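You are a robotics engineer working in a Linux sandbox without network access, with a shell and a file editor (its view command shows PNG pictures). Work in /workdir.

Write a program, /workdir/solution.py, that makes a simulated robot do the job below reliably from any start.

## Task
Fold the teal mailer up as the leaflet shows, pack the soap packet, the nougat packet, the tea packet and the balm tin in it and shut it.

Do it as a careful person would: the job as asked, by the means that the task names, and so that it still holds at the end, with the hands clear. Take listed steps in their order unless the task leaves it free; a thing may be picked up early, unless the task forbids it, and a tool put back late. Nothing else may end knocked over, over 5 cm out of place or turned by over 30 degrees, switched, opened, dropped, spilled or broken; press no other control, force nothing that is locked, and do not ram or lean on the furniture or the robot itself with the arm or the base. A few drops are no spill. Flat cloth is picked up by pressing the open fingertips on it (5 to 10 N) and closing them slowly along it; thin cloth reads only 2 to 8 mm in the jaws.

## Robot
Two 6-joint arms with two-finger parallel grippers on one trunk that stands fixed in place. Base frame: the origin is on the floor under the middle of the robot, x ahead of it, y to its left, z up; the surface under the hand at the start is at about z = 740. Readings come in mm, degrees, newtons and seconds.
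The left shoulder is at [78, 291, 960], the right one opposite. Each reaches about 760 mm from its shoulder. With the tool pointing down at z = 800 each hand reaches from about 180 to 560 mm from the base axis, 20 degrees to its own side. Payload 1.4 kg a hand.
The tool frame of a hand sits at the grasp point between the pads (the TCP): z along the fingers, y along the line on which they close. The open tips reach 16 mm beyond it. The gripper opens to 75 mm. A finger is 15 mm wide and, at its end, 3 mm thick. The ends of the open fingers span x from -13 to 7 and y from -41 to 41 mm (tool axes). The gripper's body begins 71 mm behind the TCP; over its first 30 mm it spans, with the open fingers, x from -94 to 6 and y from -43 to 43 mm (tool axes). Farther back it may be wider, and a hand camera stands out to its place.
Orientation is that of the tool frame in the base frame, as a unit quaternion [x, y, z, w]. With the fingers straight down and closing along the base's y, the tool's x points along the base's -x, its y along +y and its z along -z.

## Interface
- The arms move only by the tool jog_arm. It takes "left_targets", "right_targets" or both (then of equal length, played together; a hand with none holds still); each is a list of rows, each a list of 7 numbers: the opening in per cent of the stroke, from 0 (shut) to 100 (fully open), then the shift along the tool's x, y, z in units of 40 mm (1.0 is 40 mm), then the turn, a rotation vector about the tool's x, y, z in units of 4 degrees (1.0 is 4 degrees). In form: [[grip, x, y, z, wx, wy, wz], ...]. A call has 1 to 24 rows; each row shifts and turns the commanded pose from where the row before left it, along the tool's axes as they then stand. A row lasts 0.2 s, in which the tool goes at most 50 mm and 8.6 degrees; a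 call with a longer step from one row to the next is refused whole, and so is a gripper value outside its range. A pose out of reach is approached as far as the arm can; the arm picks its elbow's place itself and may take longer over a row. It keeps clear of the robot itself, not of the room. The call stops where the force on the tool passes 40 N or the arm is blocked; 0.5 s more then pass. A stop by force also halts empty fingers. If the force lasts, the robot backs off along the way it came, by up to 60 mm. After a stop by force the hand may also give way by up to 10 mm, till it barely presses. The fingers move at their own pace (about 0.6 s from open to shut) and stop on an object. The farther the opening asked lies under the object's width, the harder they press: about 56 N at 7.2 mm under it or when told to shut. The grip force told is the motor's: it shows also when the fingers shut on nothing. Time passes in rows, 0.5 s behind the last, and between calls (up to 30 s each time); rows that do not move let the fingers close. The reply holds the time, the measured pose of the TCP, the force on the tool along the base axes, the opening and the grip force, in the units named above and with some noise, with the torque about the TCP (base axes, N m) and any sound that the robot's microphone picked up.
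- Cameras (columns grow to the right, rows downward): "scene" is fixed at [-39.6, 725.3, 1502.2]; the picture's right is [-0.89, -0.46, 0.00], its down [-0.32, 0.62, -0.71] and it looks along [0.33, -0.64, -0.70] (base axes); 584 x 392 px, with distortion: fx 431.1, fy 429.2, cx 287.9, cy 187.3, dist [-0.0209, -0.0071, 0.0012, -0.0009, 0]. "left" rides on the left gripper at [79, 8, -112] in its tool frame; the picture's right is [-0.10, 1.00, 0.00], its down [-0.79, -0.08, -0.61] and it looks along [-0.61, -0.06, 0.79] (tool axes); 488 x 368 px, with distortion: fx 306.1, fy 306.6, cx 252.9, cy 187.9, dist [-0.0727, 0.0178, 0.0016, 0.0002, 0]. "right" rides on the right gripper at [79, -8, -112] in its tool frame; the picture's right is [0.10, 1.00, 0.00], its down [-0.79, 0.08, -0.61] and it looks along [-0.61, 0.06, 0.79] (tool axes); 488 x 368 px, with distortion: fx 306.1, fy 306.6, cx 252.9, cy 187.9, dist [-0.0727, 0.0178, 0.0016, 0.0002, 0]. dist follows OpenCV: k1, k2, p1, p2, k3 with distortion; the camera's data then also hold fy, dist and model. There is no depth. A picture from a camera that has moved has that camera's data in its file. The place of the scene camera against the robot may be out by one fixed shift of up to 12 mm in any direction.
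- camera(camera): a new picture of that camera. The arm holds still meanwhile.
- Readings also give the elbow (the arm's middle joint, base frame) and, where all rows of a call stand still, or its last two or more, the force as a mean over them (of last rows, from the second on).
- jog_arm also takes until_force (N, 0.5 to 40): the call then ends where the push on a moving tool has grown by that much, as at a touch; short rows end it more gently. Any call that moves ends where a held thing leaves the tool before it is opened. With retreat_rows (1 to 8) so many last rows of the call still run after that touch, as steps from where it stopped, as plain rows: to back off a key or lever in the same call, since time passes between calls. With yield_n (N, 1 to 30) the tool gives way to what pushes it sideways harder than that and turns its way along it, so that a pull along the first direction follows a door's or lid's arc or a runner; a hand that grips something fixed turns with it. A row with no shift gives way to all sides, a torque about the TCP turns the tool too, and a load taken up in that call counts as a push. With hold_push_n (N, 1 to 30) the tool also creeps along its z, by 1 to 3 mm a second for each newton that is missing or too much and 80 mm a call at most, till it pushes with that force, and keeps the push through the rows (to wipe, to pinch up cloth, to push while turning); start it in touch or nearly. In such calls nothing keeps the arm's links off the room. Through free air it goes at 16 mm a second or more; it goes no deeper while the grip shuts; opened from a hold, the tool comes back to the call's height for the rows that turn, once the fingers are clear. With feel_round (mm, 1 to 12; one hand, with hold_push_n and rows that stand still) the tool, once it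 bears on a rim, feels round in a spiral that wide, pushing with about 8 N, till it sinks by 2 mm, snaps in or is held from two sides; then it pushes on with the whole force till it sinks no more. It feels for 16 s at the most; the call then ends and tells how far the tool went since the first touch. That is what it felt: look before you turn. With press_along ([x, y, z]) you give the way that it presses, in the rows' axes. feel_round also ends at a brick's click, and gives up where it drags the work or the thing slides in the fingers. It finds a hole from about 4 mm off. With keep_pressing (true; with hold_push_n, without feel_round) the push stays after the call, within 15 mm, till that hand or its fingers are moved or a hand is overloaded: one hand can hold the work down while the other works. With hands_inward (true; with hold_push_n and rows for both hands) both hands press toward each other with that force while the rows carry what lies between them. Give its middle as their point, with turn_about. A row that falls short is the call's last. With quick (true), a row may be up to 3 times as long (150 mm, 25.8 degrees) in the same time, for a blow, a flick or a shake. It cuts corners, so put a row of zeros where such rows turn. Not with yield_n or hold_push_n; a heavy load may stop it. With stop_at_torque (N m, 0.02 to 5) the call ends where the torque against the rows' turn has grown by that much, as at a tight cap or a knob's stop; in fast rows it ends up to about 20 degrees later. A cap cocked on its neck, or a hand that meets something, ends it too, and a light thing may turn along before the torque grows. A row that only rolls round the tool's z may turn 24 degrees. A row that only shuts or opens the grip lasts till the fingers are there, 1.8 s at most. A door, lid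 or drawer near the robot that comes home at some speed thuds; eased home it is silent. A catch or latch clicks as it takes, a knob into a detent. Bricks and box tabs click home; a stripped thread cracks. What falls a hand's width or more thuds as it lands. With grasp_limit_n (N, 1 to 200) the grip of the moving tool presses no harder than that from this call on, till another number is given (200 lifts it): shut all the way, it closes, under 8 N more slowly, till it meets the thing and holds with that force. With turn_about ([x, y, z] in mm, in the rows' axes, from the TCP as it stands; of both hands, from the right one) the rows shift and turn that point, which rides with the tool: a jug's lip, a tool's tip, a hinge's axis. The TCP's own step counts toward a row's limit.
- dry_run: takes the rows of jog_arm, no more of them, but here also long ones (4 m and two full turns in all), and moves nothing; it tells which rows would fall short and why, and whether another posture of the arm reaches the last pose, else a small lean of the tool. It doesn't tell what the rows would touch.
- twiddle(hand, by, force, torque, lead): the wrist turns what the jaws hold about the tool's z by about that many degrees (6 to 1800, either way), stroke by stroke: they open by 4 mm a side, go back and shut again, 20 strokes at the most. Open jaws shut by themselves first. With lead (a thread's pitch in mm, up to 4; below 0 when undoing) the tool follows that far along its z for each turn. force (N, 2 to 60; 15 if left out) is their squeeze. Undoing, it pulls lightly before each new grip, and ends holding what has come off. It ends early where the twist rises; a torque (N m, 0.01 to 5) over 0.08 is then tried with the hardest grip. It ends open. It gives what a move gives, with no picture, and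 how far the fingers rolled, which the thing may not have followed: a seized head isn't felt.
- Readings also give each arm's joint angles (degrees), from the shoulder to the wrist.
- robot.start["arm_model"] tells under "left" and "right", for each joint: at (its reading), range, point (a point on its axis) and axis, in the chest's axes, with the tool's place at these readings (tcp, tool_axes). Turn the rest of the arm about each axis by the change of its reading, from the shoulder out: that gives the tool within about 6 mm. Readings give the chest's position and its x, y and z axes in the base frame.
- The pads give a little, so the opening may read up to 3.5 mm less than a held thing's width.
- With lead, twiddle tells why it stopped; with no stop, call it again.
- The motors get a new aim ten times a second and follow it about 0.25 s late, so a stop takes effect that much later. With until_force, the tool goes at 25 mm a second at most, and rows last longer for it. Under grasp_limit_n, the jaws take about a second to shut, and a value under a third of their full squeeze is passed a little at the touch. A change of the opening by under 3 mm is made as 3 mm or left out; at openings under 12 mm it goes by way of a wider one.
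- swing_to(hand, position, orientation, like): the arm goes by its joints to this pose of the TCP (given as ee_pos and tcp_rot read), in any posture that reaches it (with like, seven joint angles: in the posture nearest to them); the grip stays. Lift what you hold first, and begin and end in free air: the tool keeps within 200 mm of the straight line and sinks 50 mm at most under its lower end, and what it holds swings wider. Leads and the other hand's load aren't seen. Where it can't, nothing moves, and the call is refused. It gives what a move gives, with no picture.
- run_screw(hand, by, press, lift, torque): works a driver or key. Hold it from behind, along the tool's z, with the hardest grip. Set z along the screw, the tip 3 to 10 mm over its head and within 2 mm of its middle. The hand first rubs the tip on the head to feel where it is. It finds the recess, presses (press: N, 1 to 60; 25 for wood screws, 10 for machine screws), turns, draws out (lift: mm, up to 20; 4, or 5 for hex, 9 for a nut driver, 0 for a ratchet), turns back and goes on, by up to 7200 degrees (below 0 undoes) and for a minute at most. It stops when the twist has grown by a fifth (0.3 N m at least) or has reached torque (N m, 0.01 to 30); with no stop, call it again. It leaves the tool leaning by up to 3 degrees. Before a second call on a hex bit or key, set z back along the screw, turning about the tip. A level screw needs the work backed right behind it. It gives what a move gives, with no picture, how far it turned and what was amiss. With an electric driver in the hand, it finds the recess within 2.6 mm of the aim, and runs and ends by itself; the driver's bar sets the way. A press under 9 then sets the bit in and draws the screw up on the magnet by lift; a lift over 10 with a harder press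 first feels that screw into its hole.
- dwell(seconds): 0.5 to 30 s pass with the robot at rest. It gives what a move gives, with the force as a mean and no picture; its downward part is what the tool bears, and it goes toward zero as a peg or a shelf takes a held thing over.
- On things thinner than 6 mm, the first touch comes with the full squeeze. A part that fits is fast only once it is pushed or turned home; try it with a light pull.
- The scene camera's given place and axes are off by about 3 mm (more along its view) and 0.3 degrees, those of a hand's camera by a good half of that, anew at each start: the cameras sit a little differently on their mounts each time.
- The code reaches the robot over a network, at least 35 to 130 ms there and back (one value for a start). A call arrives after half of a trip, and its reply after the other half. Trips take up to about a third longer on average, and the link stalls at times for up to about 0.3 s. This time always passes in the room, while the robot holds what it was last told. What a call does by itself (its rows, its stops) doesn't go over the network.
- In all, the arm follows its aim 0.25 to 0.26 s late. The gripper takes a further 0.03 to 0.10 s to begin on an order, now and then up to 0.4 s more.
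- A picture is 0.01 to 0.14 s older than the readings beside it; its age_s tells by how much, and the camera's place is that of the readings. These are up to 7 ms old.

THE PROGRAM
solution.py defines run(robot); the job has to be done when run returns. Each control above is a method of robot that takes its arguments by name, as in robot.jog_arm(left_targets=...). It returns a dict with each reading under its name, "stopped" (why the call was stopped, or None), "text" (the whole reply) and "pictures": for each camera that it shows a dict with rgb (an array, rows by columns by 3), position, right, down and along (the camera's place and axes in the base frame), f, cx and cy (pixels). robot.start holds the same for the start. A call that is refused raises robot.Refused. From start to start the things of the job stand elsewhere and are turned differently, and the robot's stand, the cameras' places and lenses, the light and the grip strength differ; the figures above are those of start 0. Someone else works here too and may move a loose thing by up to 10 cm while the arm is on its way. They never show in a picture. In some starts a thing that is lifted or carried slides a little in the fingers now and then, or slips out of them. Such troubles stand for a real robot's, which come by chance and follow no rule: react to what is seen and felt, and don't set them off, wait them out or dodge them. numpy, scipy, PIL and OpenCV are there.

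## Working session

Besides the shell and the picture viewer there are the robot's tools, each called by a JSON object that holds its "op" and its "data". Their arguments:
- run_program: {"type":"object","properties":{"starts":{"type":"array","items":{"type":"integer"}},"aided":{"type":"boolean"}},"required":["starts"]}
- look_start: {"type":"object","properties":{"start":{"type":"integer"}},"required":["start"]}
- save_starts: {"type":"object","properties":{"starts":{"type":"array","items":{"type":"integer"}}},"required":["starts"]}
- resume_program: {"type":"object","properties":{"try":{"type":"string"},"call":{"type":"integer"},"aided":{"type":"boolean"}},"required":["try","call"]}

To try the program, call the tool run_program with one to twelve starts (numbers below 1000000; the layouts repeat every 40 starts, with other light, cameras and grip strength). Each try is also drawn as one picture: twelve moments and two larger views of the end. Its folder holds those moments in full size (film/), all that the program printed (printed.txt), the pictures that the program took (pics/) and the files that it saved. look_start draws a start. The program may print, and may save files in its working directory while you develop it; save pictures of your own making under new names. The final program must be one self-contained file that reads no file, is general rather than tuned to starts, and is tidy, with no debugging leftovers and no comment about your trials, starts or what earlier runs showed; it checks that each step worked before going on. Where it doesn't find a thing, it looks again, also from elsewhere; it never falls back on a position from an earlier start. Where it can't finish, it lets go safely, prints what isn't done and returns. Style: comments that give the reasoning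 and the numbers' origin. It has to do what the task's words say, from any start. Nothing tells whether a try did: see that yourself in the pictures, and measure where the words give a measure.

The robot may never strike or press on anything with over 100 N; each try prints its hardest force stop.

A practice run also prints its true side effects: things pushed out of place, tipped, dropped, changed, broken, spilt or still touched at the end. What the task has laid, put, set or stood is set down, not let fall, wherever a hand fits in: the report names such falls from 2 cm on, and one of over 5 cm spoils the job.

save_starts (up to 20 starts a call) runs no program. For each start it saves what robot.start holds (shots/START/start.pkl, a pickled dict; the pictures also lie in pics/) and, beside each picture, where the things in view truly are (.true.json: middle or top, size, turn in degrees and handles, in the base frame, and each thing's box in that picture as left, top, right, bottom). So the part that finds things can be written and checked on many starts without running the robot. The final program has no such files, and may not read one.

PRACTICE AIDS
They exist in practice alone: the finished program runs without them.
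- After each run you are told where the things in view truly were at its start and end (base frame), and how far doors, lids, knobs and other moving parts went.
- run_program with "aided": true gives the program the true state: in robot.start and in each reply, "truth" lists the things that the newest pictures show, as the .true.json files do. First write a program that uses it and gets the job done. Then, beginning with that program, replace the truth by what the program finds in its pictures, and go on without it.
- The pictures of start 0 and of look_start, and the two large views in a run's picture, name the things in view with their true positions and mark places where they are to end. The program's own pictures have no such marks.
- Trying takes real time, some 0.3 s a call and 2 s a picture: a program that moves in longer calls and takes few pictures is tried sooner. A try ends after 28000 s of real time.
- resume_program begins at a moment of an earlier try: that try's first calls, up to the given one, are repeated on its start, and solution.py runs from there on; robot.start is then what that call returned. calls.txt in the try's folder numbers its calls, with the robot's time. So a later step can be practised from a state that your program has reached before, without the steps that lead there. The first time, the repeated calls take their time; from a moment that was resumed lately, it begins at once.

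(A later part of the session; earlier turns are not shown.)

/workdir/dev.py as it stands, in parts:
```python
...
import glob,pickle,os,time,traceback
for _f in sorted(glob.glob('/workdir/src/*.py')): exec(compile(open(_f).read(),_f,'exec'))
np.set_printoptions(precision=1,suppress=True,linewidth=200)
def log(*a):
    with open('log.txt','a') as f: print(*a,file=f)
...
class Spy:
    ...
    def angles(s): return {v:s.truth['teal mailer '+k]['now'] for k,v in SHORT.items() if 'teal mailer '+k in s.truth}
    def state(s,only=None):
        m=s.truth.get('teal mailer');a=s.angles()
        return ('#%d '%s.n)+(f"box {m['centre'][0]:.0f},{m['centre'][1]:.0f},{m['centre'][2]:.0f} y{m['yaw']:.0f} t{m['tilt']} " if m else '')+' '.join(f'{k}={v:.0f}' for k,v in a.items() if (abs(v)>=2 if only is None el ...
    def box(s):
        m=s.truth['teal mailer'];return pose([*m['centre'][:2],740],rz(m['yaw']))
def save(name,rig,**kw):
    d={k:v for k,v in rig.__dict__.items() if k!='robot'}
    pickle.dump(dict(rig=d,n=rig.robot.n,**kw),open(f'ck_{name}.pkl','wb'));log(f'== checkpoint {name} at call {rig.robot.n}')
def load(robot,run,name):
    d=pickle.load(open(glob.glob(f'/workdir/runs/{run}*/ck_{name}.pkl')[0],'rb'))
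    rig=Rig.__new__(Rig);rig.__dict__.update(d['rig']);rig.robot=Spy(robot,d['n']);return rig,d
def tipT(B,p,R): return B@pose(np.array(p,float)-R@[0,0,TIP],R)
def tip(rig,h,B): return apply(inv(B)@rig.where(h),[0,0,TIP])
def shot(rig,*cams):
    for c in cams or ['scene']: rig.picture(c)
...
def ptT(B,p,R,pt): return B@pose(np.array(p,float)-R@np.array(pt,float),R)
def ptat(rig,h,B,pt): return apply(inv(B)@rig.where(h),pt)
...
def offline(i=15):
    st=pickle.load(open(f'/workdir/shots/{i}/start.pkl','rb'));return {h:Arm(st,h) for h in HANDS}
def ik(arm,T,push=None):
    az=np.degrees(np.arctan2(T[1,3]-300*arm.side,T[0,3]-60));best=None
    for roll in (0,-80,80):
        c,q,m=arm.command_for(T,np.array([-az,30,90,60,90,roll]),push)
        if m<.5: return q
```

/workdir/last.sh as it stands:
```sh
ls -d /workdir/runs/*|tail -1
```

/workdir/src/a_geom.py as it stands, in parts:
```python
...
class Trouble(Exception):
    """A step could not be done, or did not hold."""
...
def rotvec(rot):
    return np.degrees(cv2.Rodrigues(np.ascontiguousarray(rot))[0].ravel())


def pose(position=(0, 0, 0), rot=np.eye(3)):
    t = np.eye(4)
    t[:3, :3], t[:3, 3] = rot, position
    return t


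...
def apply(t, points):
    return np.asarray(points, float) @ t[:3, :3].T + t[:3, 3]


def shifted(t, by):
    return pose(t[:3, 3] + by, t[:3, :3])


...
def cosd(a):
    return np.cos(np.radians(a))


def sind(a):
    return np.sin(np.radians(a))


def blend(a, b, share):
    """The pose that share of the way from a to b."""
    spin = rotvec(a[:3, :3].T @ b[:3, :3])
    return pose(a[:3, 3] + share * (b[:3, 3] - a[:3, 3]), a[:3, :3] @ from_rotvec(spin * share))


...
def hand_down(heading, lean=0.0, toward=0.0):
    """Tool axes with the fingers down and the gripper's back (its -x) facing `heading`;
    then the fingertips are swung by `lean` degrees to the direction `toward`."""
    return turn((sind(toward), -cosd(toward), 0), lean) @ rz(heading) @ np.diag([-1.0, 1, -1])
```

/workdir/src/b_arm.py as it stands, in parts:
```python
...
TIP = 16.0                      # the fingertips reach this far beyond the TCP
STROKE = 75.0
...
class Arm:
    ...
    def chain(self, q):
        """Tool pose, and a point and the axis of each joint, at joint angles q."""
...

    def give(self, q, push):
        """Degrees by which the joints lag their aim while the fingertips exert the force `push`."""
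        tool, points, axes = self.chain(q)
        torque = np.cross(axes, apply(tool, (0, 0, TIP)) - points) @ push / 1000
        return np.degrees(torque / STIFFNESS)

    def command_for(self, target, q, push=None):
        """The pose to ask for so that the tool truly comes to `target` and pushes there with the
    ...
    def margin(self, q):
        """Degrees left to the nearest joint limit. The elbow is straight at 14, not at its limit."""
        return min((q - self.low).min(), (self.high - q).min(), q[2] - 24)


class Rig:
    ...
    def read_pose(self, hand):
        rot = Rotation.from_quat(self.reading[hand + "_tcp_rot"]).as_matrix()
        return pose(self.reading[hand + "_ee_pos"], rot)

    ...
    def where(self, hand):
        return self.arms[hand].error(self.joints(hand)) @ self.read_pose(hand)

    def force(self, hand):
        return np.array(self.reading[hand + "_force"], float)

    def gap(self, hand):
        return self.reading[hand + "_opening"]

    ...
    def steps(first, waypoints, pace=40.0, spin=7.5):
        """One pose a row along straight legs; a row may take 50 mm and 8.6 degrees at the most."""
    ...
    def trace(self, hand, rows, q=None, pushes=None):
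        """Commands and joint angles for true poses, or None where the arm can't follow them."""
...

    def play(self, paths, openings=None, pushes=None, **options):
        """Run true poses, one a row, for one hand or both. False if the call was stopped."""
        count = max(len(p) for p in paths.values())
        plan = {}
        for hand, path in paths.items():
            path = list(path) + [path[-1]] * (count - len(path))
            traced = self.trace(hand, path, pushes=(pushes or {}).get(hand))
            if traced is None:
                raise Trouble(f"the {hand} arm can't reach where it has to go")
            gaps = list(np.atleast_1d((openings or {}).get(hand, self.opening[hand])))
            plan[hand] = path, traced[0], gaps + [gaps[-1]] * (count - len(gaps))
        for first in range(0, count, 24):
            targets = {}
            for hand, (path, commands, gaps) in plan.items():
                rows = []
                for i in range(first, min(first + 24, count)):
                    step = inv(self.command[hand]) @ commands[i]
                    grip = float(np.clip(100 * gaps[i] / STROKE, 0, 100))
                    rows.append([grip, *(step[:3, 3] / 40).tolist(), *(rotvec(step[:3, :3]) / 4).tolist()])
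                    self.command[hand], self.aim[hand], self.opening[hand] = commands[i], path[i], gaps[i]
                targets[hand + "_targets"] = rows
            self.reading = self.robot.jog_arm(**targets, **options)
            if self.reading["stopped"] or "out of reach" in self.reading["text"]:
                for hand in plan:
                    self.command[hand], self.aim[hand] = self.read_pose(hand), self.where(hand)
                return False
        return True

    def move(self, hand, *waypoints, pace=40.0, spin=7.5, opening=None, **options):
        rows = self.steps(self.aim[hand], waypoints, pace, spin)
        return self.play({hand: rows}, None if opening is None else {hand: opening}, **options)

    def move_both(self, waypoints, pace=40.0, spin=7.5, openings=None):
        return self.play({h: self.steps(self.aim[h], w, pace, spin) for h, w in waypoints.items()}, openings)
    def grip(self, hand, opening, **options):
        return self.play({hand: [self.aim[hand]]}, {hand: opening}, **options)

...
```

```bash
cd /workdir; python - <<'E'
s=open('src/b_arm.py').read()
s=s.replace('''    def give(self, q, push):
        """Degrees by which the joints lag their aim while the fingertips exert the force `push`."""
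        tool, points, axes = self.chain(q)
        torque = np.cross(axes, apply(tool, (0, 0, TIP)) - points) @ push / 1000
''','''    def give(self, q, push):
        """Degrees by which the joints lag their aim while the tool exerts `push`: a force in the
        base frame, at the fingertips or at the place along the jaws' line that a fourth number gives."""
        tool, points, axes = self.chain(q)
        at = apply(tool, (0, push[3] if len(push) > 3 else 0, TIP))
        torque = np.cross(axes, at - points) @ push[:3] / 1000
''')
open('src/b_arm.py','w').write(s)
E
cat > solution.py <<'E'
import sys; sys.path.insert(0,'/workdir')
from dev import *
def pinchroll(rig,h,B,hinge,u,L,head,name,m=9,press=20,limit=8,angs=(5,12,25,40)):
    spy=rig.robot;d=np.array([cosd(u),sind(u),0]);H=np.array([*hinge,0.])
    op=min(75,L+m+6);sg=np.sign(hand_down(head)[:,1]@d)
    def P(a,w,z=3): return ptT(B,H+d*m+[0,0,z],hand_down(head,a,u+180),[0,sg*w/2,TIP])
    def rep(t):
        w=rig.gap(h);log(' ',t,'hold',ptat(rig,h,B,[0,sg*w/2,TIP]),'edge',ptat(rig,h,B,[0,-sg*w/2,TIP]),w,rig.reading[h+'_grasp_force'],rig.force(h),spy.state())
    log(name)
    rig.move(h,P(-2.6,op,50),opening=op,grasp_limit_n=200);rig.move(h,P(-2.6,op,12),pace=20)
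    rig.play({h:rig.steps(rig.aim[h],[P(-2.6,op)],4)+[P(-2.6,op)]*5},pushes={h:[np.zeros(3)]*3+[[0,0,-f,sg*op*.3] for f in np.linspace(4,press,5)]});rep('down')
    w=L+m
    rig.play({h:[P(-2.6,w)]*6},{h:0},pushes={h:[[0,0,-press,sg*w*.35]]},grasp_limit_n=limit);rep('shut')
    a0=-2.6
    for a in angs:
        rig.play({h:[P(b,w) for b in np.linspace(a0,a,4)[1:]]},pushes={h:[[0,0,-press,sg*w*.55]]});a0=a;rep(a)
    shot(rig,'scene')
    rig.play({h:[P(a,w)]*3},{h:75},pushes={h:[[0,0,-press,sg*w*.5]]});rep('open')
    rig.play({h:[P(a,w)]*2+[P(a,w,10),P(a,w,30),P(a,w,60)]},pushes={h:[[0,0,-press/2,0],[0,0,0]]});rep('off')
def run(robot):
    try: go(robot)
    except Exception: log(traceback.format_exc()[-600:])
def go(robot):
    t=time.time()
    rig,d=load(robot,'012','a');B=d['B'];spy=rig.robot
    L,R=HANDS
    rig.move(R,tipT(B,[70,20,15],hand_down(135,25,180)),pose([300,-300,900],hand_down(20)),pace=25)
    pinchroll(rig,L,B,(-40,-56.4),90,58.2,0,'front')
    B=spy.box()
    pinchroll(rig,L,B,(-163,0),0,55.8,90,'inner')
    log(time.time()-t)
E
```

```text
(no output)
```

{"op": "resume_program", "data": {"try": "012_start15", "call": 49, "aided": true}}

```text
start 15: the program ran to its end; ended at 83 s after 8 calls; force stops 0; side effects: welcome mailer front is still touched; picture: runs/020_start15/film.png
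truly, at the start (base frame, mm): teal mailer middle [333.0, -41.0, 741.0], turned -85.0 degrees; soap packet middle [413.0, 387.0, 751.0], turned -46.0 degrees; teal mailer inside top [337.0, -41.0, 743.0], turned -85.0 degrees; nougat packet middle [245.0, 243.0, 750.0], turned 126.0 degrees; tea packet middle [601.0, -251.0, 751.0], turned -11.0 degrees; balm tin middle [394.0, -432.0, 751.0], turned 116.0 degrees; teal mailer left wall top middle [319.0, 118.0, 741.0], turned to 0.0 degrees (shut 90.0, open 0.0); teal mailer left outer wall middle [322.0, 86.0, 741.0], turned to -0.0 degrees (shut 90.0, open 0.0); teal mailer left inner wall middle [316.0, 150.0, 741.0], turned to 0.0 degrees (shut 90.0, open 0.0); teal mailer left front ear middle [239.0, 71.0, 741.0], turned to -0.0 degrees (shut 90.0, open 0.0); teal mailer left back ear middle [406.0, 86.0, 741.0], turned to 0.0 degrees (shut 90.0, open 0.0); teal mailer right front ear middle [260.0, -168.0, 741.0], turned to -0.0 degrees (shut 90.0, open 0.0); teal mailer right outer wall middle [345.0, -168.0, 741.0], turned to -0.0 degrees (shut 90.0, open 0.0); teal mailer right wall top middle [348.0, -200.0, 741.0], turned to 0.0 degrees (shut 90.0, open 0.0); teal mailer right inner wall middle [350.0, -232.0, 741.0], turned to 0.0 degrees (shut 90.0, open 0.0); teal mailer front wall middle [248.0, -49.0, 741.0], turned to 0.0 degrees (shut 90.0, open 0.0)
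truly, at the end (base frame, mm): teal mailer middle [369.0, -41.0, 742.0], turned -91.0 degrees; soap packet middle [413.0, 387.0, 751.0], turned -46.0 degrees; teal mailer inside top [373.0, -41.0, 743.0], turned -91.0 degrees; nougat packet middle [245.0, 243.0, 750.0], turned 126.0 degrees; tea packet middle [601.0, -251.0, 751.0], turned -11.0 degrees; balm tin middle [394.0, -432.0, 751.0], turned 116.0 degrees; teal mailer front wall middle [284.0, -40.0, 745.0], turned to 6.9 degrees (shut 90.0, open 0.0); teal mailer left front ear middle [287.0, 80.0, 745.0], turned to 0.0 degrees (shut 90.0, open 0.0); teal mailer left outer wall middle [371.0, 86.0, 742.0], turned to 0.0 degrees (shut 90.0, open 0.0); teal mailer back wall middle [455.0, -42.0, 742.0], turned to -0.0 degrees (shut 90.0, open 0.0); teal mailer right front ear middle [284.0, -160.0, 745.0], turned to 0.0 degrees (shut 90.0, open 0.0); teal mailer left inner wall middle [372.0, 151.0, 742.0], turned to 0.0 degrees (shut 90.0, open 0.0); teal mailer left back ear middle [455.0, 78.0, 742.0], turned to 0.0 degrees (shut 90.0, open 0.0); teal mailer right inner wall middle [367.0, -233.0, 742.0], turned to 0.0 degrees (shut 90.0, open 0.0); teal mailer right outer wall middle [368.0, -169.0, 742.0], turned to 0.0 degrees (shut 90.0, open 0.0); teal mailer right wall top middle [367.0, -201.0, 742.0], turned to -0.0 degrees (shut 90.0, open 0.0)
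truly, parts that move: teal mailer left wall top turns from 90 (shut) to 0 (open) degrees: 0 at the start, 0 to 0 on the way, -0 at the end; teal mailer left outer wall turns from 90 (shut) to 0 (open) degrees: -0 at the start, -0 to -0 on the way, 0 at the end; teal mailer left inner wall turns from 90 (shut) to 0 (open) degrees: 0 at the start, 0 to 0 on the way, 0 at the end; teal mailer left front ear turns from 90 (shut) to 0 (open) degrees: -0 at the start, -0 to -0 on the way, 0 at the end; teal mailer left back ear turns from 90 (shut) to 0 (open) degrees: 0 at the start, 0 to 0 on the way, 0 at the end; teal mailer right front ear turns from 90 (shut) to 0 (open) degrees: -0 at the start, -0 to -0 on the way, 0 at the end; teal mailer right outer wall turns from 90 (shut) to 0 (open) degrees: -0 at the start, -0 to 0.1 on the way, 0 at the end; teal mailer right wall top turns from 90 (shut) to 0 (open) degrees: 0 at the start, 0 to 0 on the way, -0 at the end
```

```bash
cd /workdir; cat $(sh last.sh)/log.txt
```

```text
front
  down hold [-38.6 -50.1   1.8] edge [ -38.6 -122.9   -0.7] 72.8 0.0 [ 0.6 -0.7 19. ] #53 box 371,-41,741 y-91 t0 
  shut hold [-39.8 -54.2   1.6] edge [ -39.9 -116.1   -0.6] 62.0 9.4 [-1.9  0.6 16.2] #54 box 369,-41,742 y-91 t0 
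  5 hold [-39.9 -53.5   1.1] edge [ -40.1 -114.9    6.7] 61.6 8.7 [-3.5  1.6 18.1] #55 box 369,-41,741 y-91 t0 F=8
  12 hold [-39.8 -53.1   1. ] edge [ -40.  -113.1   13.2] 61.2 7.0 [-4.8  1.9 17.3] #56 box 369,-41,741 y-91 t0 F=15
  25 hold [-39.  -56.2   0.5] edge [-39.6 -87.8  14.5] 34.6 0.0 [-3.9  3.4 17.2] #57 box 369,-41,742 y-91 t0 F=7
  try: go(robot)
         ~~^^^^^^^
  File "solution.py", line 28, in go
    pinchroll(rig,L,B,(-40,-56.4),90,58.2,0,'front')
    ~~~~~~~~~^^^^^^^^^^^^^^^^^^^^^^^^^^^^^^^^^^^^^^^
  File "solution.py", line 16, in pinchroll
    rig.play({h:[P(b,w) for b in np.linspace(a0,a,4)[1:]]},pushes={h:[[0,0,-press,sg*w*.55]]});a0=a;rep(a)
    ~~~~~~~~^^^^^^^^^^^^^^^^^^^^^^^^^^^^^^^^^^^^^^^^^^^^^^^^^^^^^^^^^^^^^^^^^^^^^^^^^^^^^^^^^^
  File "/workdir/src/b_arm.py", line 154, in play
    raise Trouble(f"the {hand} arm can't reach where it has to go")
dev.Trouble: the left arm can't reach where it has to go
```

```bash
cd /workdir; python - <<'E'
from dev import *
A=offline();a=A[LEFT]
print('max lean toward dir (base) at table level; left arm; heading = dir+90 or dir-90 (roll about tool x)')
for x in (250,300,350,400,450,500,550,600):
  out=[]
  for y in (150,50,-50):
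    r=[]
    for tw in (180,0,90,-90):
      ok=[]
      for l in range(0,71,10):
        for hd in (tw+90,tw-90):
          q=ik(a,tipT(np.eye(4),[x,y,740],hand_down(hd,l,tw)))
          if q is not None and a.margin(q)>3: ok.append(l);break
      r.append('%2d-%2d'%(min(ok),max(ok)) if ok else '  -  ')
    out.append(' '.join(r))
  print(x,' | '.join(out))
E
```

```text
max lean toward dir (base) at table level; left arm; heading = dir+90 or dir-90 (roll about tool x)
250  0-50  0-70  0-60  0-70 |  0-50  0-70  0-40  0-70 |  0-30  0-70  0-30  0-70
300  0-50  0-70  0-60  0-70 |  0-40  0-70  0-40  0-70 |  0-20  0-70  0-20  0-70
350  0-40  0-60  0-50  0-70 |  0-30  0-70  0-30  0-70 |  0-10  0-70  0-10  0-70
400  0-30  0-60  0-40  0-70 |  0-20  0-70  0-20  0-70 |  0- 0  0-70  0- 0  0-70
450  0-20  0-70  0-30  0-70 |  0-20  0-70  0-10  0-70 |   -   10-70   -   10-70
500  0-10  0-70  0-10  0-70 |  0-10  0-70   -   10-70 |   -   20-70   -   30-70
550  0- 0  0-70   -   40-40 |   -   10-70   -   50-70 |   -   40-70   -   70-70
600   -   10-70   -     -   |   -   20-70   -     -   |   -   50-70   -     -  
```

```bash
cd /workdir; cat >> dev.py <<'E'
def guarded(f):
    def run(robot):
        t=time.time()
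        try: f(robot)
        except Exception: log(traceback.format_exc()[-500:])
        log('wall %.0f'%(time.time()-t))
    return run
E
cat > solution.py <<'E'
import sys; sys.path.insert(0,'/workdir')
from dev import *
def pinchroll(rig,h,B,hinge,u,L,head,name,m=12,press=24,limit=11,top=28,n=4):
    spy=rig.robot;d=np.array([cosd(u),sind(u),0]);H=np.array([*hinge,0.])
    op=min(75,L+m+5);sg=np.sign(hand_down(head)[:,1]@d)
    def P(a,w,z=3): return ptT(B,H+d*m+[0,0,z],hand_down(head,a,u+180),[0,sg*w/2,TIP])
    def rep(t):
        w=rig.gap(h);log(' ',t,'hold',ptat(rig,h,B,[0,sg*w/2,TIP]),'edge',ptat(rig,h,B,[0,-sg*w/2,TIP]),w,rig.reading[h+'_grasp_force'],rig.force(h),spy.state())
    log(name)
    rig.move(h,P(-2.6,op,50),opening=op,grasp_limit_n=200);rig.move(h,P(-2.6,op,12),pace=20)
    rig.play({h:rig.steps(rig.aim[h],[P(-2.6,op)],4)+[P(-2.6,op)]*5},pushes={h:[np.zeros(3)]*3+[[0,0,-f,sg*op*.35] for f in np.linspace(4,press,5)]});rep('down')
    w=L+m
    rig.play({h:[P(-2.6,w)]*6},{h:0},pushes={h:[[0,0,-press,sg*w*.42]]},grasp_limit_n=limit);rep('shut')
    rig.play({h:[P(b,w) for b in np.linspace(-2.6,top,n+1)[1:]]},pushes={h:[[0,0,-press,sg*w*.55]]});rep(top)
    rig.play({h:[P(top,w)]*3},{h:75},pushes={h:[[0,0,-press,sg*w*.5]]},grasp_limit_n=200);rep('open')
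    rig.play({h:[P(top,w)]*2+[P(top,w,10),P(top,w,30),P(top,w,60)]},pushes={h:[[0,0,-press/2,0],[0,0,0]]});rep('off')
def scoop(rig,h,B,hinge,u,L,head,name):
    spy=rig.robot;d=np.array([cosd(u),sind(u),0]);H=np.array([*hinge,0.]);sg=np.sign(hand_down(head)[:,1]@d)
    def Q(r,z,w,a=0): return ptT(B,H-d*r+[0,0,z],hand_down(head,a,u),[0,-sg*w/2,TIP])
    def rep(t):
        w=rig.gap(h);log(' ',t,'in',ptat(rig,h,B,[0,sg*w/2,TIP]),'out',ptat(rig,h,B,[0,-sg*w/2,TIP]),w,rig.force(h),spy.state())
    rig.move(h,Q(L+8,50,75),Q(L+8,15,75),opening=75);rig.move(h,Q(L+8,5,75),pace=4);rep('at')
    for w in (60,45,30,15,0):
        rig.play({h:[Q(w*.9+2,5,w)]*3},{h:w});rep(w)
    for a in (0,20,40,60):
        M=lambda b:ptT(B,H+[0,0,1.5]+12*(d*sind(b)+np.array([0,0,cosd(b)])),hand_down(head,b,u+180),[0,0,TIP])
        try: rig.move(h,M(a),pace=8,opening=0)
        except Trouble: break
        rep('bent %d'%a);rig.grip(h,70);rep('open');spy.dwell(seconds=3);rep('3s');rig.grip(h,0)
    rig.grip(h,70);rig.move(h,shifted(rig.aim[h],[0,0,70]));rep('off');shot(rig,'scene',h)
@guarded
def run(robot):
    rig,d=load(robot,'012','a');B=d['B'];spy=rig.robot
    L,R=HANDS
    rig.move(R,tipT(B,[70,20,15],hand_down(135,25,180)),pose([300,-300,900],hand_down(20)),pace=25)
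    pinchroll(rig,L,B,(-75,-56.4),90,58.2,0,'front')
    B=spy.box()
    scoop(rig,L,B,(-75,-56.4),90,58.2,0,'front')
E
```

```text
(no output)
```

{"op": "resume_program", "data": {"try": "012_start15", "call": 49, "aided": true}}

```text
start 15: the program ran to its end; ended at 109 s after 27 calls; force stops 0; side effects: none; picture: runs/021_start15/film.png
truly, at the start (base frame, mm): teal mailer middle [333.0, -41.0, 741.0], turned -85.0 degrees; soap packet middle [413.0, 387.0, 751.0], turned -46.0 degrees; teal mailer inside top [337.0, -41.0, 743.0], turned -85.0 degrees; nougat packet middle [245.0, 243.0, 750.0], turned 126.0 degrees; tea packet middle [601.0, -251.0, 751.0], turned -11.0 degrees; balm tin middle [394.0, -432.0, 751.0], turned 116.0 degrees; teal mailer left wall top middle [319.0, 118.0, 741.0], turned to 0.0 degrees (shut 90.0, open 0.0); teal mailer left outer wall middle [322.0, 86.0, 741.0], turned to -0.0 degrees (shut 90.0, open 0.0); teal mailer left inner wall middle [316.0, 150.0, 741.0], turned to 0.0 degrees (shut 90.0, open 0.0); teal mailer left front ear middle [239.0, 71.0, 741.0], turned to -0.0 degrees (shut 90.0, open 0.0); teal mailer left back ear middle [406.0, 86.0, 741.0], turned to 0.0 degrees (shut 90.0, open 0.0); teal mailer right front ear middle [260.0, -168.0, 741.0], turned to -0.0 degrees (shut 90.0, open 0.0); teal mailer right outer wall middle [345.0, -168.0, 741.0], turned to -0.0 degrees (shut 90.0, open 0.0); teal mailer right wall top middle [348.0, -200.0, 741.0], turned to 0.0 degrees (shut 90.0, open 0.0); teal mailer right inner wall middle [350.0, -232.0, 741.0], turned to 0.0 degrees (shut 90.0, open 0.0); teal mailer front wall middle [248.0, -49.0, 741.0], turned to 0.0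 degrees (shut 90.0, open 0.0)
truly, at the end (base frame, mm): teal mailer middle [415.0, -44.0, 742.0], turned -96.0 degrees; soap packet middle [413.0, 387.0, 751.0], turned -46.0 degrees; teal mailer inside top [419.0, -44.0, 743.0], turned -96.0 degrees; nougat packet middle [245.0, 243.0, 750.0], turned 126.0 degrees; tea packet middle [601.0, -251.0, 751.0], turned -11.0 degrees; balm tin middle [394.0, -432.0, 751.0], turned 116.0 degrees; teal mailer left front ear middle [343.0, 84.0, 744.0], turned to 0.1 degrees (shut 90.0, open 0.0); teal mailer front wall middle [330.0, -35.0, 744.0], turned to 6.1 degrees (shut 90.0, open 0.0); teal mailer left outer wall middle [427.0, 83.0, 742.0], turned to 0.2 degrees (shut 90.0, open 0.0); teal mailer left wall top middle [430.0, 116.0, 742.0], turned to -0.0 degrees (shut 90.0, open 0.0); teal mailer left inner wall middle [433.0, 147.0, 742.0], turned to 0.0 degrees (shut 90.0, open 0.0); teal mailer right inner wall middle [396.0, -234.0, 742.0], turned to 0.0 degrees (shut 90.0, open 0.0); teal mailer right wall top middle [400.0, -203.0, 742.0], turned to -0.0 degrees (shut 90.0, open 0.0); teal mailer right front ear middle [320.0, -155.0, 744.0], turned to 0.0 degrees (shut 90.0, open 0.0); teal mailer left back ear middle [510.0, 68.0, 742.0], turned to 0.0 degrees (shut 90.0, open 0.0); teal mailer back wall middle [500.0, -52.0, 742.0], turned to -0.3 degrees (shut 90.0, open 0.0)
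truly, parts that move: teal mailer left wall top turns from 90 (shut) to 0 (open) degrees: 0 at the start, 0 to 0 on the way, -0 at the end; teal mailer left outer wall turns from 90 (shut) to 0 (open) degrees: -0 at the start, -0 to 0.2 on the way, 0.2 at the end; teal mailer left inner wall turns from 90 (shut) to 0 (open) degrees: 0 at the start, 0 to 0 on the way, 0 at the end; teal mailer left front ear turns from 90 (shut) to 0 (open) degrees: -0 at the start, -0 to 0.1 on the way, 0.1 at the end; teal mailer left back ear turns from 90 (shut) to 0 (open) degrees: 0 at the start, 0 to 0 on the way, 0 at the end; teal mailer right front ear turns from 90 (shut) to 0 (open) degrees: -0 at the start, -0 to -0 on the way, 0 at the end; teal mailer right outer wall turns from 90 (shut) to 0 (open) degrees: -0 at the start, -0 to -0 on the way, 0 at the end; teal mailer right wall top turns from 90 (shut) to 0 (open) degrees: 0 at the start, 0 to 0 on the way, -0 at the end
```

```bash
cd /workdir; cat $(sh last.sh)/log.txt
```

```text
front
  down hold [-73.5 -46.4   1.2] edge [ -73.7 -121.1   -1.4] 74.8 0.0 [ 0.1  2.4 24. ] #53 box 371,-41,741 y-91 t0 
  shut hold [-74.3 -47.2   1. ] edge [ -74.3 -116.6   -1.4] 69.4 11.8 [-0.5  1.3 24.6] #54 box 370,-41,741 y-91 t0 
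  28 hold [-72.5 -46.4  -0. ] edge [-73.7 -87.9  20.3] 46.2 0.1 [ 3.5 -2.1 21.2] #55 box 369,-41,741 y-91 t0 F=7
  open hold [-73.7 -44.5  -0.3] edge [ -74.6 -109.6   35. ] 74.0 0.1 [-0.6  0.9 22.6] #56 box 369,-41,741 y-91 t0 F=7
  off hold [-74.1 -44.   54.6] edge [ -74.2 -110.1   90.1] 75.0 0.0 [-0.5  0.8 -0.6] #57 box 368,-41,742 y-91 t0 F=7
  at in [-73.4 -46.4   7.3] out [ -73.4 -121.4    7. ] 75.0 [-0.4  0.3  0.6] #59 box 368,-41,742 y-91 t0 F=7
  60 in [-74.8 -53.    5.9] out [ -74.7 -113.     5.7] 60.0 [-0.8  0.6  0.4] #60 box 370,-41,742 y-91 t0 F=7
  45 in [-75.6 -55.1   5.5] out [ -75.4 -100.1    5.4] 45.0 [-1.1  1.2  0.4] #61 box 381,-42,742 y-92 t0 F=7
  30 in [-74.9 -56.5   7.3] out [-74.7 -86.5   7.3] 30.0 [-0.4  1.3  1. ] #62 box 393,-43,742 y-93 t0 F=7
  15 in [-75.4 -58.9   7.7] out [-75.3 -73.9   7.7] 15.0 [-2.9  2.5  2. ] #63 box 405,-44,742 y-94 t0 F=5
  0 in [-75.9 -62.2   7.2] out [-75.9 -62.2   7.2] 0.0 [-2.1  1.3  0.7] #64 box 412,-45,742 y-95 t0 F=4
  bent 0 in [-74.6 -57.7  11. ] out [-74.6 -57.7  11. ] 0.0 [-0.5  0.9 -0.3] #65 box 412,-45,742 y-95 t0 F=6
  open in [-75.2 -20.8  12.1] out [-75.  -91.   12.1] 70.2 [-1.6  0.9 -0.4] #66 box 412,-45,742 y-95 t0 F=6
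  3s in [-75.2 -20.8  12.1] out [-75.  -91.   12.1] 70.2 [-1.6  0.9 -0.4] #67 box 412,-45,742 y-95 t0 F=6
  bent 20 in [-76.  -51.1  13.5] out [-76.  -51.1  13.5] 0.0 [-4.2  2.3  1.4] #69 box 412,-45,742 y-95 t0 F=6
  open in [-75.2 -24.7   4.3] out [-74.8 -90.1  29.4] 70.0 [ 0.2 -0.1  1.4] #70 box 412,-45,742 y-95 t1 F=4
  3s in [-75.2 -24.7   4.3] out [-74.8 -90.1  29.4] 70.0 [ 0.2 -0.1  1.4] #71 box 412,-45,742 y-95 t1 F=4
  off in [-76.7 -18.6  67.8] out [-76.2 -84.4  92.2] 70.2 [-4.6  2.9 -0.5] #74 box 415,-44,742 y-96 t0 F=6
wall 43
```

```bash
cd /workdir; cat > exp.py <<'E'
from dev import *
def hold(rig,h,B,p,R,f,op=0):
    T=tipT(B,p,R);rig.move(h,shifted(T,[0,0,60]),shifted(T,[0,0,12]),opening=op)
    rig.play({h:rig.steps(rig.aim[h],[T],4)+[T]*6},pushes={h:[np.zeros(3)]*3+[np.array([0,0,-f]) for f in np.linspace(3,f,6)]});log('hold',rig.force(h),tip(rig,h,B))
def pinchroll(rig,h,B,hinge,u,L,head,name,m=12,press=24,limit=11,tops=(28,),n=3):
    spy=rig.robot;d=np.array([cosd(u),sind(u),0]);H=np.array([*hinge,0.])
    op=min(75,L+m+5);sg=np.sign(hand_down(head)[:,1]@d)
    def P(a,w,z=3): return ptT(B,H+d*m+[0,0,z],hand_down(head,a,u+180),[0,sg*w/2,TIP])
    def rep(t):
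        w=rig.gap(h);log(' ',t,'hold',ptat(rig,h,B,[0,sg*w/2,TIP]),'edge',ptat(rig,h,B,[0,-sg*w/2,TIP]),w,rig.reading[h+'_grasp_force'],rig.force(h),spy.state())
    log(name)
    rig.move(h,P(-2.6,op,50),opening=op,grasp_limit_n=200);rig.move(h,P(-2.6,op,12),pace=20)
    rig.play({h:rig.steps(rig.aim[h],[P(-2.6,op)],4)+[P(-2.6,op)]*5},pushes={h:[np.zeros(3)]*3+[[0,0,-f,sg*op*.35] for f in np.linspace(4,press,5)]})
    w=L+m
    rig.play({h:[P(-2.6,w)]*6},{h:0},pushes={h:[[0,0,-press,sg*w*.42]]},grasp_limit_n=limit);rep('shut');a0=-2.6
    for top in tops:
        rig.play({h:[P(b,w) for b in np.linspace(a0,top,n+1)[1:]]},pushes={h:[[0,0,-press,sg*w*.55]]});rep(top);a0=top
        if rig.gap(h)<L-5: break
    rig.play({h:[P(top,w)]*3},{h:75},pushes={h:[[0,0,-press,sg*w*.5]]},grasp_limit_n=200)
    rig.play({h:[P(top,w)]*2+[P(top,w,10),P(top,w,30),P(top,w,60)]},pushes={h:[[0,0,-press/2,0],[0,0,0]]});rep('off')
E
cat > solution.py <<'E'
import sys; sys.path.insert(0,'/workdir')
from exp import *
def sweep(rig,h,B,hinge,u,L,head,key):
    spy=rig.robot;d=np.array([cosd(u),sind(u),0]);H=np.array([*hinge,0.]);sg=np.sign(hand_down(head)[:,1]@d);Z=np.array([0,0,1.])
    pt=[0,-sg*37.5,TIP]
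    def Q(r,a,lean,z=0): return ptT(B,H-d*r*cosd(a)+Z*(z+r*sind(a)),hand_down(head,lean,u),pt)
    rep=lambda t:log(' ',t,ptat(rig,h,B,pt),rig.force(h),spy.state([key]))
    rig.move(h,Q(L+12,0,50,60),Q(L+12,0,50,12),opening=75);rig.move(h,Q(L+12,0,50,1),Q(L-8,0,50,1),pace=4);rep('under')
    a0=0;r=L-12
    for a in (15,30,60,90,110,130,150):
        rig.move(h,*[Q(r,b,50,1) for b in np.linspace(a0,a,5)[1:]],pace=8);rep(a)
        if a>=30:
            a0=5;rig.move(h,*[Q(r,b,50,1) for b in np.linspace(a,a0,7)[1:]],pace=12);rep('   back')
        else:a0=a
    spy.dwell(seconds=20);rep('20 s')
    rig.move(h,Q(L+12,5,50,1),Q(L+12,0,50,90))
@guarded
def run(robot):
    rig,d=load(robot,'012','a');B=d['B'];spy=rig.robot
    L,R=HANDS
    rig.move(R,tipT(B,[70,20,15],hand_down(135,25,180)),pace=25);hold(rig,R,B,[40,-20,3],hand_down(135,25,180),18)
    pinchroll(rig,L,B,(-163,0),0,55.8,90,'inner',tops=(10,20,30,40))
    B=spy.box()
    sweep(rig,L,B,(-98.3,0),0,120.5,90,'lo') if 0 else None
    pinchroll(rig,L,B,(-95,-80),0,51.5,90,'ear',tops=(10,20,30,40))
    B=spy.box();save('b',rig,B=B)
    sweep(rig,L,B,(-95,-80),0,51.5,90,'lfe');shot(rig,'scene')
E
```

```text
(no output)
```

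{"op": "resume_program", "data": {"try": "012_start15", "call": 49, "aided": true}}

```text
start 15: the program ran to its end; ended at 101 s after 21 calls; force stops 0; side effects: welcome mailer is still touched; welcome mailer front is still touched; welcome mailer left front ear is still touched; picture: runs/022_start15/film.png
truly, at the start (base frame, mm): teal mailer middle [333.0, -41.0, 741.0], turned -85.0 degrees; soap packet middle [413.0, 387.0, 751.0], turned -46.0 degrees; teal mailer inside top [337.0, -41.0, 743.0], turned -85.0 degrees; nougat packet middle [245.0, 243.0, 750.0], turned 126.0 degrees; tea packet middle [601.0, -251.0, 751.0], turned -11.0 degrees; balm tin middle [394.0, -432.0, 751.0], turned 116.0 degrees; teal mailer left wall top middle [319.0, 118.0, 741.0], turned to 0.0 degrees (shut 90.0, open 0.0); teal mailer left outer wall middle [322.0, 86.0, 741.0], turned to -0.0 degrees (shut 90.0, open 0.0); teal mailer left inner wall middle [316.0, 150.0, 741.0], turned to 0.0 degrees (shut 90.0, open 0.0); teal mailer left front ear middle [239.0, 71.0, 741.0], turned to -0.0 degrees (shut 90.0, open 0.0); teal mailer left back ear middle [406.0, 86.0, 741.0], turned to 0.0 degrees (shut 90.0, open 0.0); teal mailer right front ear middle [260.0, -168.0, 741.0], turned to -0.0 degrees (shut 90.0, open 0.0); teal mailer right outer wall middle [345.0, -168.0, 741.0], turned to -0.0 degrees (shut 90.0, open 0.0); teal mailer right wall top middle [348.0, -200.0, 741.0], turned to 0.0 degrees (shut 90.0, open 0.0); teal mailer right inner wall middle [350.0, -232.0, 741.0], turned to 0.0 degrees (shut 90.0, open 0.0); teal mailer front wall middle [248.0, -49.0, 741.0], turned to 0.0 degrees (shut 90.0, open 0.0)
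truly, at the end (base frame, mm): teal mailer middle [371.0, -41.0, 741.0], turned -91.0 degrees; soap packet middle [413.0, 387.0, 751.0], turned -46.0 degrees; teal mailer inside top [375.0, -41.0, 743.0], turned -91.0 degrees; nougat packet middle [245.0, 243.0, 750.0], turned 126.0 degrees; tea packet middle [601.0, -251.0, 751.0], turned -11.0 degrees; balm tin middle [394.0, -432.0, 751.0], turned 116.0 degrees; teal mailer left front ear middle [288.0, 77.0, 754.0], turned to 30.7 degrees (shut 90.0, open 0.0); teal mailer front wall middle [285.0, -39.0, 741.0], turned to -0.0 degrees (shut 90.0, open 0.0); teal mailer right outer wall middle [369.0, -168.0, 742.0], turned to 0.0 degrees (shut 90.0, open 0.0); teal mailer left outer wall middle [373.0, 87.0, 742.0], turned to 0.0 degrees (shut 90.0, open 0.0); teal mailer right front ear middle [285.0, -159.0, 742.0], turned to 0.0 degrees (shut 90.0, open 0.0); teal mailer left wall top middle [373.0, 119.0, 742.0], turned to 0.2 degrees (shut 90.0, open 0.0); teal mailer right wall top middle [368.0, -200.0, 742.0], turned to -0.0 degrees (shut 90.0, open 0.0); teal mailer back wall middle [456.0, -42.0, 742.0], turned to 0.0 degrees (shut 90.0, open 0.0); teal mailer left inner wall middle [374.0, 150.0, 750.0], turned to 16.4 degrees (shut 90.0, open 0.0); teal mailer right back ear middle [453.0, -162.0, 742.0], turned to 0.0 degrees (shut 90.0, open 0.0)
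truly, parts that move: teal mailer left wall top turns from 90 (shut) to 0 (open) degrees: 0 at the start, 0 to 12.5 on the way, 0.2 at the end; teal mailer left outer wall turns from 90 (shut) to 0 (open) degrees: -0 at the start, -0.1 to -0 on the way, 0 at the end; teal mailer left inner wall turns from 90 (shut) to 0 (open) degrees: 0 at the start, 0 to 42.9 on the way, 16.4 at the end; teal mailer left front ear turns from 90 (shut) to 0 (open) degrees: -0 at the start, -0 to 30.7 on the way, 30.7 at the end; teal mailer left back ear turns from 90 (shut) to 0 (open) degrees: 0 at the start, 0 to 0 on the way, 0 at the end; teal mailer right front ear turns from 90 (shut) to 0 (open) degrees: -0 at the start, -0 to -0 on the way, 0 at the end; teal mailer right outer wall turns from 90 (shut) to 0 (open) degrees: -0 at the start, -0 to -0 on the way, 0 at the end; teal mailer right wall top turns from 90 (shut) to 0 (open) degrees: 0 at the start, 0 to 0 on the way, -0 at the end
```

```bash
cd /workdir; cat $(sh last.sh)/log.txt
```

```text
hold [ 1.6  0.7 18.7] [ 41.3 -20.3   3. ]
inner
  shut hold [-153.2    0.5   -1.2] edge [-222.     0.3   -2.9] 68.8 10.6 [ 0.  -0.8 20.7] #56 box 371,-41,741 y-91 t0 
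  10 hold [-151.6    0.4   -0.8] edge [-218.8    0.2   10.7] 68.2 7.5 [-0.7  0.9 21.5] #57 box 371,-41,741 y-91 t0 lt=7 li=7
  20 hold [-152.4    0.9   -0.2] edge [-213.7    0.7   22. ] 65.2 7.9 [-1.1  0.9 21.2] #58 box 371,-41,741 y-91 t0 lt=12 li=13
  30 hold [-158.     0.9   -0.4] edge [-206.9    0.6   28.1] 56.6 12.5 [ 0.7  0.4 19.4] #59 box 371,-41,741 y-91 t0 lt=3 li=33
  40 hold [-156.7    0.8   -1.1] edge [-199.8    0.4   34.6] 56.0 8.3 [-2.4  3.2 20.6] #60 box 371,-41,741 y-91 t0 lt=3 li=43
  off hold [-152.3    1.3   53.6] edge [-208.9    1.6  102.5] 74.8 0.1 [-0.8  0.7 -0.9] #62 box 371,-41,741 y-91 t0 li=16
ear
  shut hold [-84.8 -78.7   0.3] edge [-151.5  -78.9   -1.6] 66.8 21.5 [ 1.3 -1.5 21.6] #66 box 371,-41,741 y-91 t0 li=16
  10 hold [-82.5 -79.6   0.8] edge [-147.6  -79.5   11.8] 66.0 8.3 [-1.1  1.2 21.4] #67 box 371,-41,741 y-91 t0 lfe=15 li=16
  20 hold [-82.  -78.9   0.5] edge [-142.3  -79.1   21.9] 64.0 8.0 [-0.8 -0.7 21.6] #68 box 371,-41,741 y-91 t0 lfe=28 li=16
   #69 left hand out of reach, approached as far as the arm can: row 1 (row 1: the arm would meet the other arm; short by 5.0 mm and 1.0 degrees)
  30 hold [-81.8 -78.6   0.4] edge [-141.5  -78.9   23.4] 64.0 6.8 [-1.1  0.5 21.8] #69 box 371,-41,741 y-91 t0 lfe=31 li=16
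167, in play
    self.reading = self.robot.jog_arm(**targets, **options)
                   ~~~~~~~~~~~~~~~~~~^^^^^^^^^^^^^^^^^^^^^^
  File "/workdir/dev.py", line 15, in call
    r=getattr(s.robot,name)(**kw);s.n+=1;s.see(r);s.t=r.get('time',s.t)
           ~~~~~~~~~~~~^^
Refused: row 1 steps farther than a row can; nothing moved

wall 49
```

```bash
cd /workdir; python - <<'E'
s=open('src/b_arm.py').read()
a=s.index("    def play(self");b=s.index("    def move(self")
s=s[:a]+'''    def play(self, paths, openings=None, pushes=None, **options):
        """Run true poses, one a row, for one hand or both. False if the call was stopped."""
        count = max(len(p) for p in paths.values())
        plan = {}
        for hand, path in paths.items():
            path = list(path) + [path[-1]] * (count - len(path))
            traced = self.trace(hand, path, pushes=(pushes or {}).get(hand))
            if traced is None:
                raise Trouble(f"the {hand} arm can't reach where it has to go")
            gaps = list(np.atleast_1d((openings or {}).get(hand, self.opening[hand])))
            plan[hand] = path, [self.command[hand]] + traced[0], gaps + [gaps[-1]] * (count - len(gaps))
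        rows = {hand: [] for hand in plan}
        for i in range(count):
            # A change of push moves the command too, which can make a row longer than allowed.
            parts = max(len(self.steps(c[i], [c[i + 1]], 49, 8.4)) for _, c, _ in plan.values())
            for hand, (_, commands, gaps) in plan.items():
                marks = [blend(commands[i], commands[i + 1], k / parts) for k in range(parts + 1)]
                for a, b in zip(marks, marks[1:]):
                    step = inv(a) @ b
                    rows[hand].append([float(np.clip(100 * gaps[i] / STROKE, 0, 100)),
                                       *(step[:3, 3] / 40).tolist(), *(rotvec(step[:3, :3]) / 4).tolist()])
        for hand, (path, commands, gaps) in plan.items():
            self.command[hand], self.aim[hand], self.opening[hand] = commands[-1], path[-1], gaps[-1]
        for first in range(0, len(rows[hand]), 24):
            self.reading = self.robot.jog_arm(**{h + "_targets": r[first:first + 24] for h, r in rows.items()},
                                              **options)
            if self.reading["stopped"] or "out of reach" in self.reading["text"]:
                for hand in plan:
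                    self.command[hand], self.aim[hand] = self.read_pose(hand), self.where(hand)
                return False
        return True

'''+s[b:]
open('src/b_arm.py','w').write(s)
s=open('solution.py').read()
a=s.index("    rig.move(R,tipT(B,[70")
s=s[:a]+'''    rig.move(R,tipT(B,[70,20,15],hand_down(135,25,180)),pose([300,-300,900],hand_down(20)),pace=25)
    pinchroll(rig,L,B,(-95,-80),0,51.5,90,'ear',tops=(15,30))
    B=spy.box();hold(rig,R,B,[75,-75,3],hand_down(135,30,180),18);save('b',rig,B=B)
    sweep(rig,L,B,(-95,-80),0,51.5,90,'lfe');shot(rig,'scene')
'''
s=s.replace("def Q(r,a,lean,z=0): return ptT(B,H-d*r*cosd(a)+Z*(z+r*sind(a)),hand_down(head,lean,u),pt)","def Q(r,a,lean,z=0): return ptT(B,H-d*r*cosd(a)+Z*(z+r*sind(a)),hand_down(head,lean,u),pt)")
open('solution.py','w').write(s)
E
```

```text
(no output)
```

{"op": "resume_program", "data": {"try": "012_start15", "call": 49, "aided": true}}

```text
start 15: the program ran to its end; ended at 150 s after 29 calls; force stops 0; side effects: welcome mailer front is still touched; picture: runs/023_start15/film.png
truly, at the start (base frame, mm): teal mailer middle [333.0, -41.0, 741.0], turned -85.0 degrees; soap packet middle [413.0, 387.0, 751.0], turned -46.0 degrees; teal mailer inside top [337.0, -41.0, 743.0], turned -85.0 degrees; nougat packet middle [245.0, 243.0, 750.0], turned 126.0 degrees; tea packet middle [601.0, -251.0, 751.0], turned -11.0 degrees; balm tin middle [394.0, -432.0, 751.0], turned 116.0 degrees; teal mailer left wall top middle [319.0, 118.0, 741.0], turned to 0.0 degrees (shut 90.0, open 0.0); teal mailer left outer wall middle [322.0, 86.0, 741.0], turned to -0.0 degrees (shut 90.0, open 0.0); teal mailer left inner wall middle [316.0, 150.0, 741.0], turned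 to 0.0 degrees (shut 90.0, open 0.0); teal mailer left front ear middle [239.0, 71.0, 741.0], turned to -0.0 degrees (shut 90.0, open 0.0); teal mailer left back ear middle [406.0, 86.0, 741.0], turned to 0.0 degrees (shut 90.0, open 0.0); teal mailer right front ear middle [260.0, -168.0, 741.0], turned to -0.0 degrees (shut 90.0, open 0.0); teal mailer right outer wall middle [345.0, -168.0, 741.0], turned to -0.0 degrees (shut 90.0, open 0.0); teal mailer right wall top middle [348.0, -200.0, 741.0], turned to 0.0 degrees (shut 90.0, open 0.0); teal mailer right inner wall middle [350.0, -232.0, 741.0], turned to 0.0 degrees (shut 90.0, open 0.0); teal mailer front wall middle [248.0, -49.0, 741.0], turned to 0.0 degrees (shut 90.0, open 0.0)
truly, at the end (base frame, mm): teal mailer middle [371.0, -40.0, 742.0], turned -91.0 degrees; soap packet middle [413.0, 387.0, 751.0], turned -46.0 degrees; teal mailer inside top [375.0, -40.0, 743.0], turned -91.0 degrees; nougat packet middle [245.0, 243.0, 750.0], turned 126.0 degrees; tea packet middle [601.0, -251.0, 751.0], turned -11.0 degrees; balm tin middle [394.0, -432.0, 751.0], turned 116.0 degrees; teal mailer right front ear middle [285.0, -159.0, 742.0], turned to 0.0 degrees (shut 90.0, open 0.0); teal mailer right outer wall middle [369.0, -168.0, 742.0], turned to 0.0 degrees (shut 90.0, open 0.0); teal mailer front wall middle [286.0, -39.0, 741.0], turned to 0.0 degrees (shut 90.0, open 0.0); teal mailer right wall top middle [369.0, -200.0, 742.0], turned to -0.0 degrees (shut 90.0, open 0.0); teal mailer left front ear middle [288.0, 60.0, 766.0], turned to 79.6 degrees (shut 90.0, open 0.0); teal mailer right inner wall middle [369.0, -232.0, 742.0], turned to 0.0 degrees (shut 90.0, open 0.0); teal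 mailer left wall top middle [373.0, 120.0, 742.0], turned to -0.0 degrees (shut 90.0, open 0.0); teal mailer left outer wall middle [373.0, 87.0, 742.0], turned to 0.0 degrees (shut 90.0, open 0.0); teal mailer left inner wall middle [374.0, 151.0, 742.0], turned to 0.0 degrees (shut 90.0, open 0.0); teal mailer right back ear middle [454.0, -161.0, 742.0], turned to 0.0 degrees (shut 90.0, open 0.0)
truly, parts that move: teal mailer left wall top turns from 90 (shut) to 0 (open) degrees: 0 at the start, 0 to 0 on the way, -0 at the end; teal mailer left outer wall turns from 90 (shut) to 0 (open) degrees: -0 at the start, -0 to -0 on the way, 0 at the end; teal mailer left inner wall turns from 90 (shut) to 0 (open) degrees: 0 at the start, 0 to 0 on the way, 0 at the end; teal mailer left front ear turns from 90 (shut) to 0 (open) degrees: -0 at the start, -0 to 156.1 on the way, 79.6 at the end; teal mailer left back ear turns from 90 (shut) to 0 (open) degrees: 0 at the start, 0 to 0 on the way, 0 at the end; teal mailer right front ear turns from 90 (shut) to 0 (open) degrees: -0 at the start, -0 to -0 on the way, 0 at the end; teal mailer right outer wall turns from 90 (shut) to 0 (open) degrees: -0 at the start, -0 to -0 on the way, 0 at the end; teal mailer right wall top turns from 90 (shut) to 0 (open) degrees: 0 at the start, 0 to 0 on the way, -0 at the end
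```

```bash
cd /workdir; cat $(sh last.sh)/log.txt
```

```text
ear
  shut hold [-85.3 -80.1   0.5] edge [-149.6  -79.8   -1.8] 64.4 12.1 [ 0.6  1.2 23.6] #54 box 370,-40,742 y-91 t0 
  15 hold [-85.6 -79.3   0.9] edge [-144.1  -79.2   16.8] 60.6 6.8 [ 0.8 -1.4 23.8] #55 box 371,-40,742 y-91 t0 lfe=21
  30 hold [-90.  -77.2   0.7] edge [-119.9  -77.8   17.2] 34.2 0.0 [ 1.  -0.8 18.8] #56 box 371,-40,742 y-91 t0 lfe=11
  off hold [-79.8 -80.   54.3] edge [-144.5  -80.    91.8] 74.8 0.0 [ 2.5 -3.5 -1.1] #58 box 371,-40,742 y-91 t0 lfe=11
hold [-0.2 -0.5 20.5] [ 77.1 -74.2   4.3]
== checkpoint b at call 60
  under [-139.7  -78.4    2. ] [-0.8  0.7  0.4] #62 box 371,-40,742 y-91 t0 lfe=11
  15 [-134.7  -79.9    8.3] [ 0.5  0.5 -0.7] #63 box 371,-40,742 y-91 t0 lfe=20
  30 [-131.7  -80.1   17.2] [ 0.5  0.3 -2.2] #64 box 371,-40,742 y-91 t0 lfe=30
     back [-134.8  -79.2    4.4] [-0.7 -0.6  1.6] #65 box 371,-40,742 y-91 t0 lfe=17
  60 [-120.3  -80.4   28.8] [-1.6  1.3 -1.7] #66 box 371,-40,742 y-91 t0 lfe=50
     back [-134.6  -78.3    4.9] [-0.3 -0.2  0.5] #67 box 371,-40,742 y-91 t0 lfe=23
  90 [-100.   -81.3   35.3] [-2.4  2.4  1.5] #68 box 371,-40,742 y-91 t0 lfe=85
     back [-133.7  -78.8    4. ] [-1.3  0.6  0.6] #69 box 371,-40,742 y-91 t0 lfe=41
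  110 [-84.8 -80.6  36.8] [-0.3  1.5  1.2] #70 box 371,-40,742 y-91 t0 lfe=110
     back [-134.8  -79.2    4.1] [-0.2  0.1  0.9] #71 box 371,-40,742 y-91 t0 lfe=54
  130 [-73.5 -79.7  31. ] [-3.   2.3  0.5] #72 box 371,-40,742 y-91 t0 lfe=130
     back [-133.8  -78.9    4. ] [0.3 0.2 2.1] #73 box 371,-40,742 y-91 t0 lfe=66
  150 [-62.5 -79.8  19.9] [ 0.5 -0.9 -2.3] #74 box 371,-40,742 y-91 t0 lfe=156
     back [-132.6  -77.9    4.1] [ 0.3 -0.6  2. ] #75 box 371,-40,742 y-91 t0 lfe=80
  20 s [-132.6  -77.9    4.1] [ 0.3 -0.6  2. ] #76 box 371,-40,742 y-91 t0 lfe=80
wall 102
```

```bash
cd /workdir; cat > solution.py <<'E'
import sys; sys.path.insert(0,'/workdir')
from exp import *
def sweep(rig,h,B,hinge,u,L,head,key):
    spy=rig.robot;d=np.array([cosd(u),sind(u),0]);H=np.array([*hinge,0.]);sg=np.sign(hand_down(head)[:,1]@d);Z=np.array([0,0,1.])
    pt=[0,-sg*37.5,TIP]
    def Q(r,a,lean,z=0): return ptT(B,H-d*r*cosd(a)+Z*(z+r*sind(a)),hand_down(head,lean,u),pt)
    ang=lambda:spy.angles().get(key)
    rig.move(h,Q(L+12,0,50,60),Q(L+12,0,50,12),opening=75);rig.move(h,Q(L+12,0,50,1),Q(L-8,0,50,1),pace=4)
    a0=0;r=L-12
    for a,t in [(100,0),(100,0),(100,0),(100,0),(100,5),(100,25),(100,0),(140,0),(140,20)]:
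        rig.move(h,*[Q(r,b,50,1) for b in np.linspace(a0,a,8)[1:]],pace=14);m=ang()
        if t: spy.dwell(seconds=t)
        m2=ang();a0=25;rig.move(h,*[Q(r,b,50,1) for b in np.linspace(a,a0,6)[1:]],pace=16);log(a,t,m,m2,'rest',ang())
    rig.move(h,Q(L+12,5,50,1),Q(L+12,0,50,90))
    # bend it back flat from the inside with shut fingers
    C=lambda r,a:tipT(B,H-d*r*cosd(a)+Z*(5+r*sind(a)),hand_down(head,0,u))
    rig.move(h,shifted(C(35,125),[0,0,60]),opening=0);rig.move(h,C(35,125),pace=15)
    for a in (60,30,0):
        rig.move(h,*[C(35,b) for b in np.linspace(110,a,7)],pace=12);m=ang();rig.move(h,*[C(35,b) for b in np.linspace(a,110,7)],pace=16);log('back to',m,'rest',ang())
    rig.move(h,shifted(C(35,125),[0,0,60]))
@guarded
def run(robot):
    rig,d=load(robot,'023','b');B=d['B'];spy=rig.robot
    L,R=HANDS
    sweep(rig,L,B,(-95,-80),0,51.5,90,'lfe')
E
```

```text
(no output)
```

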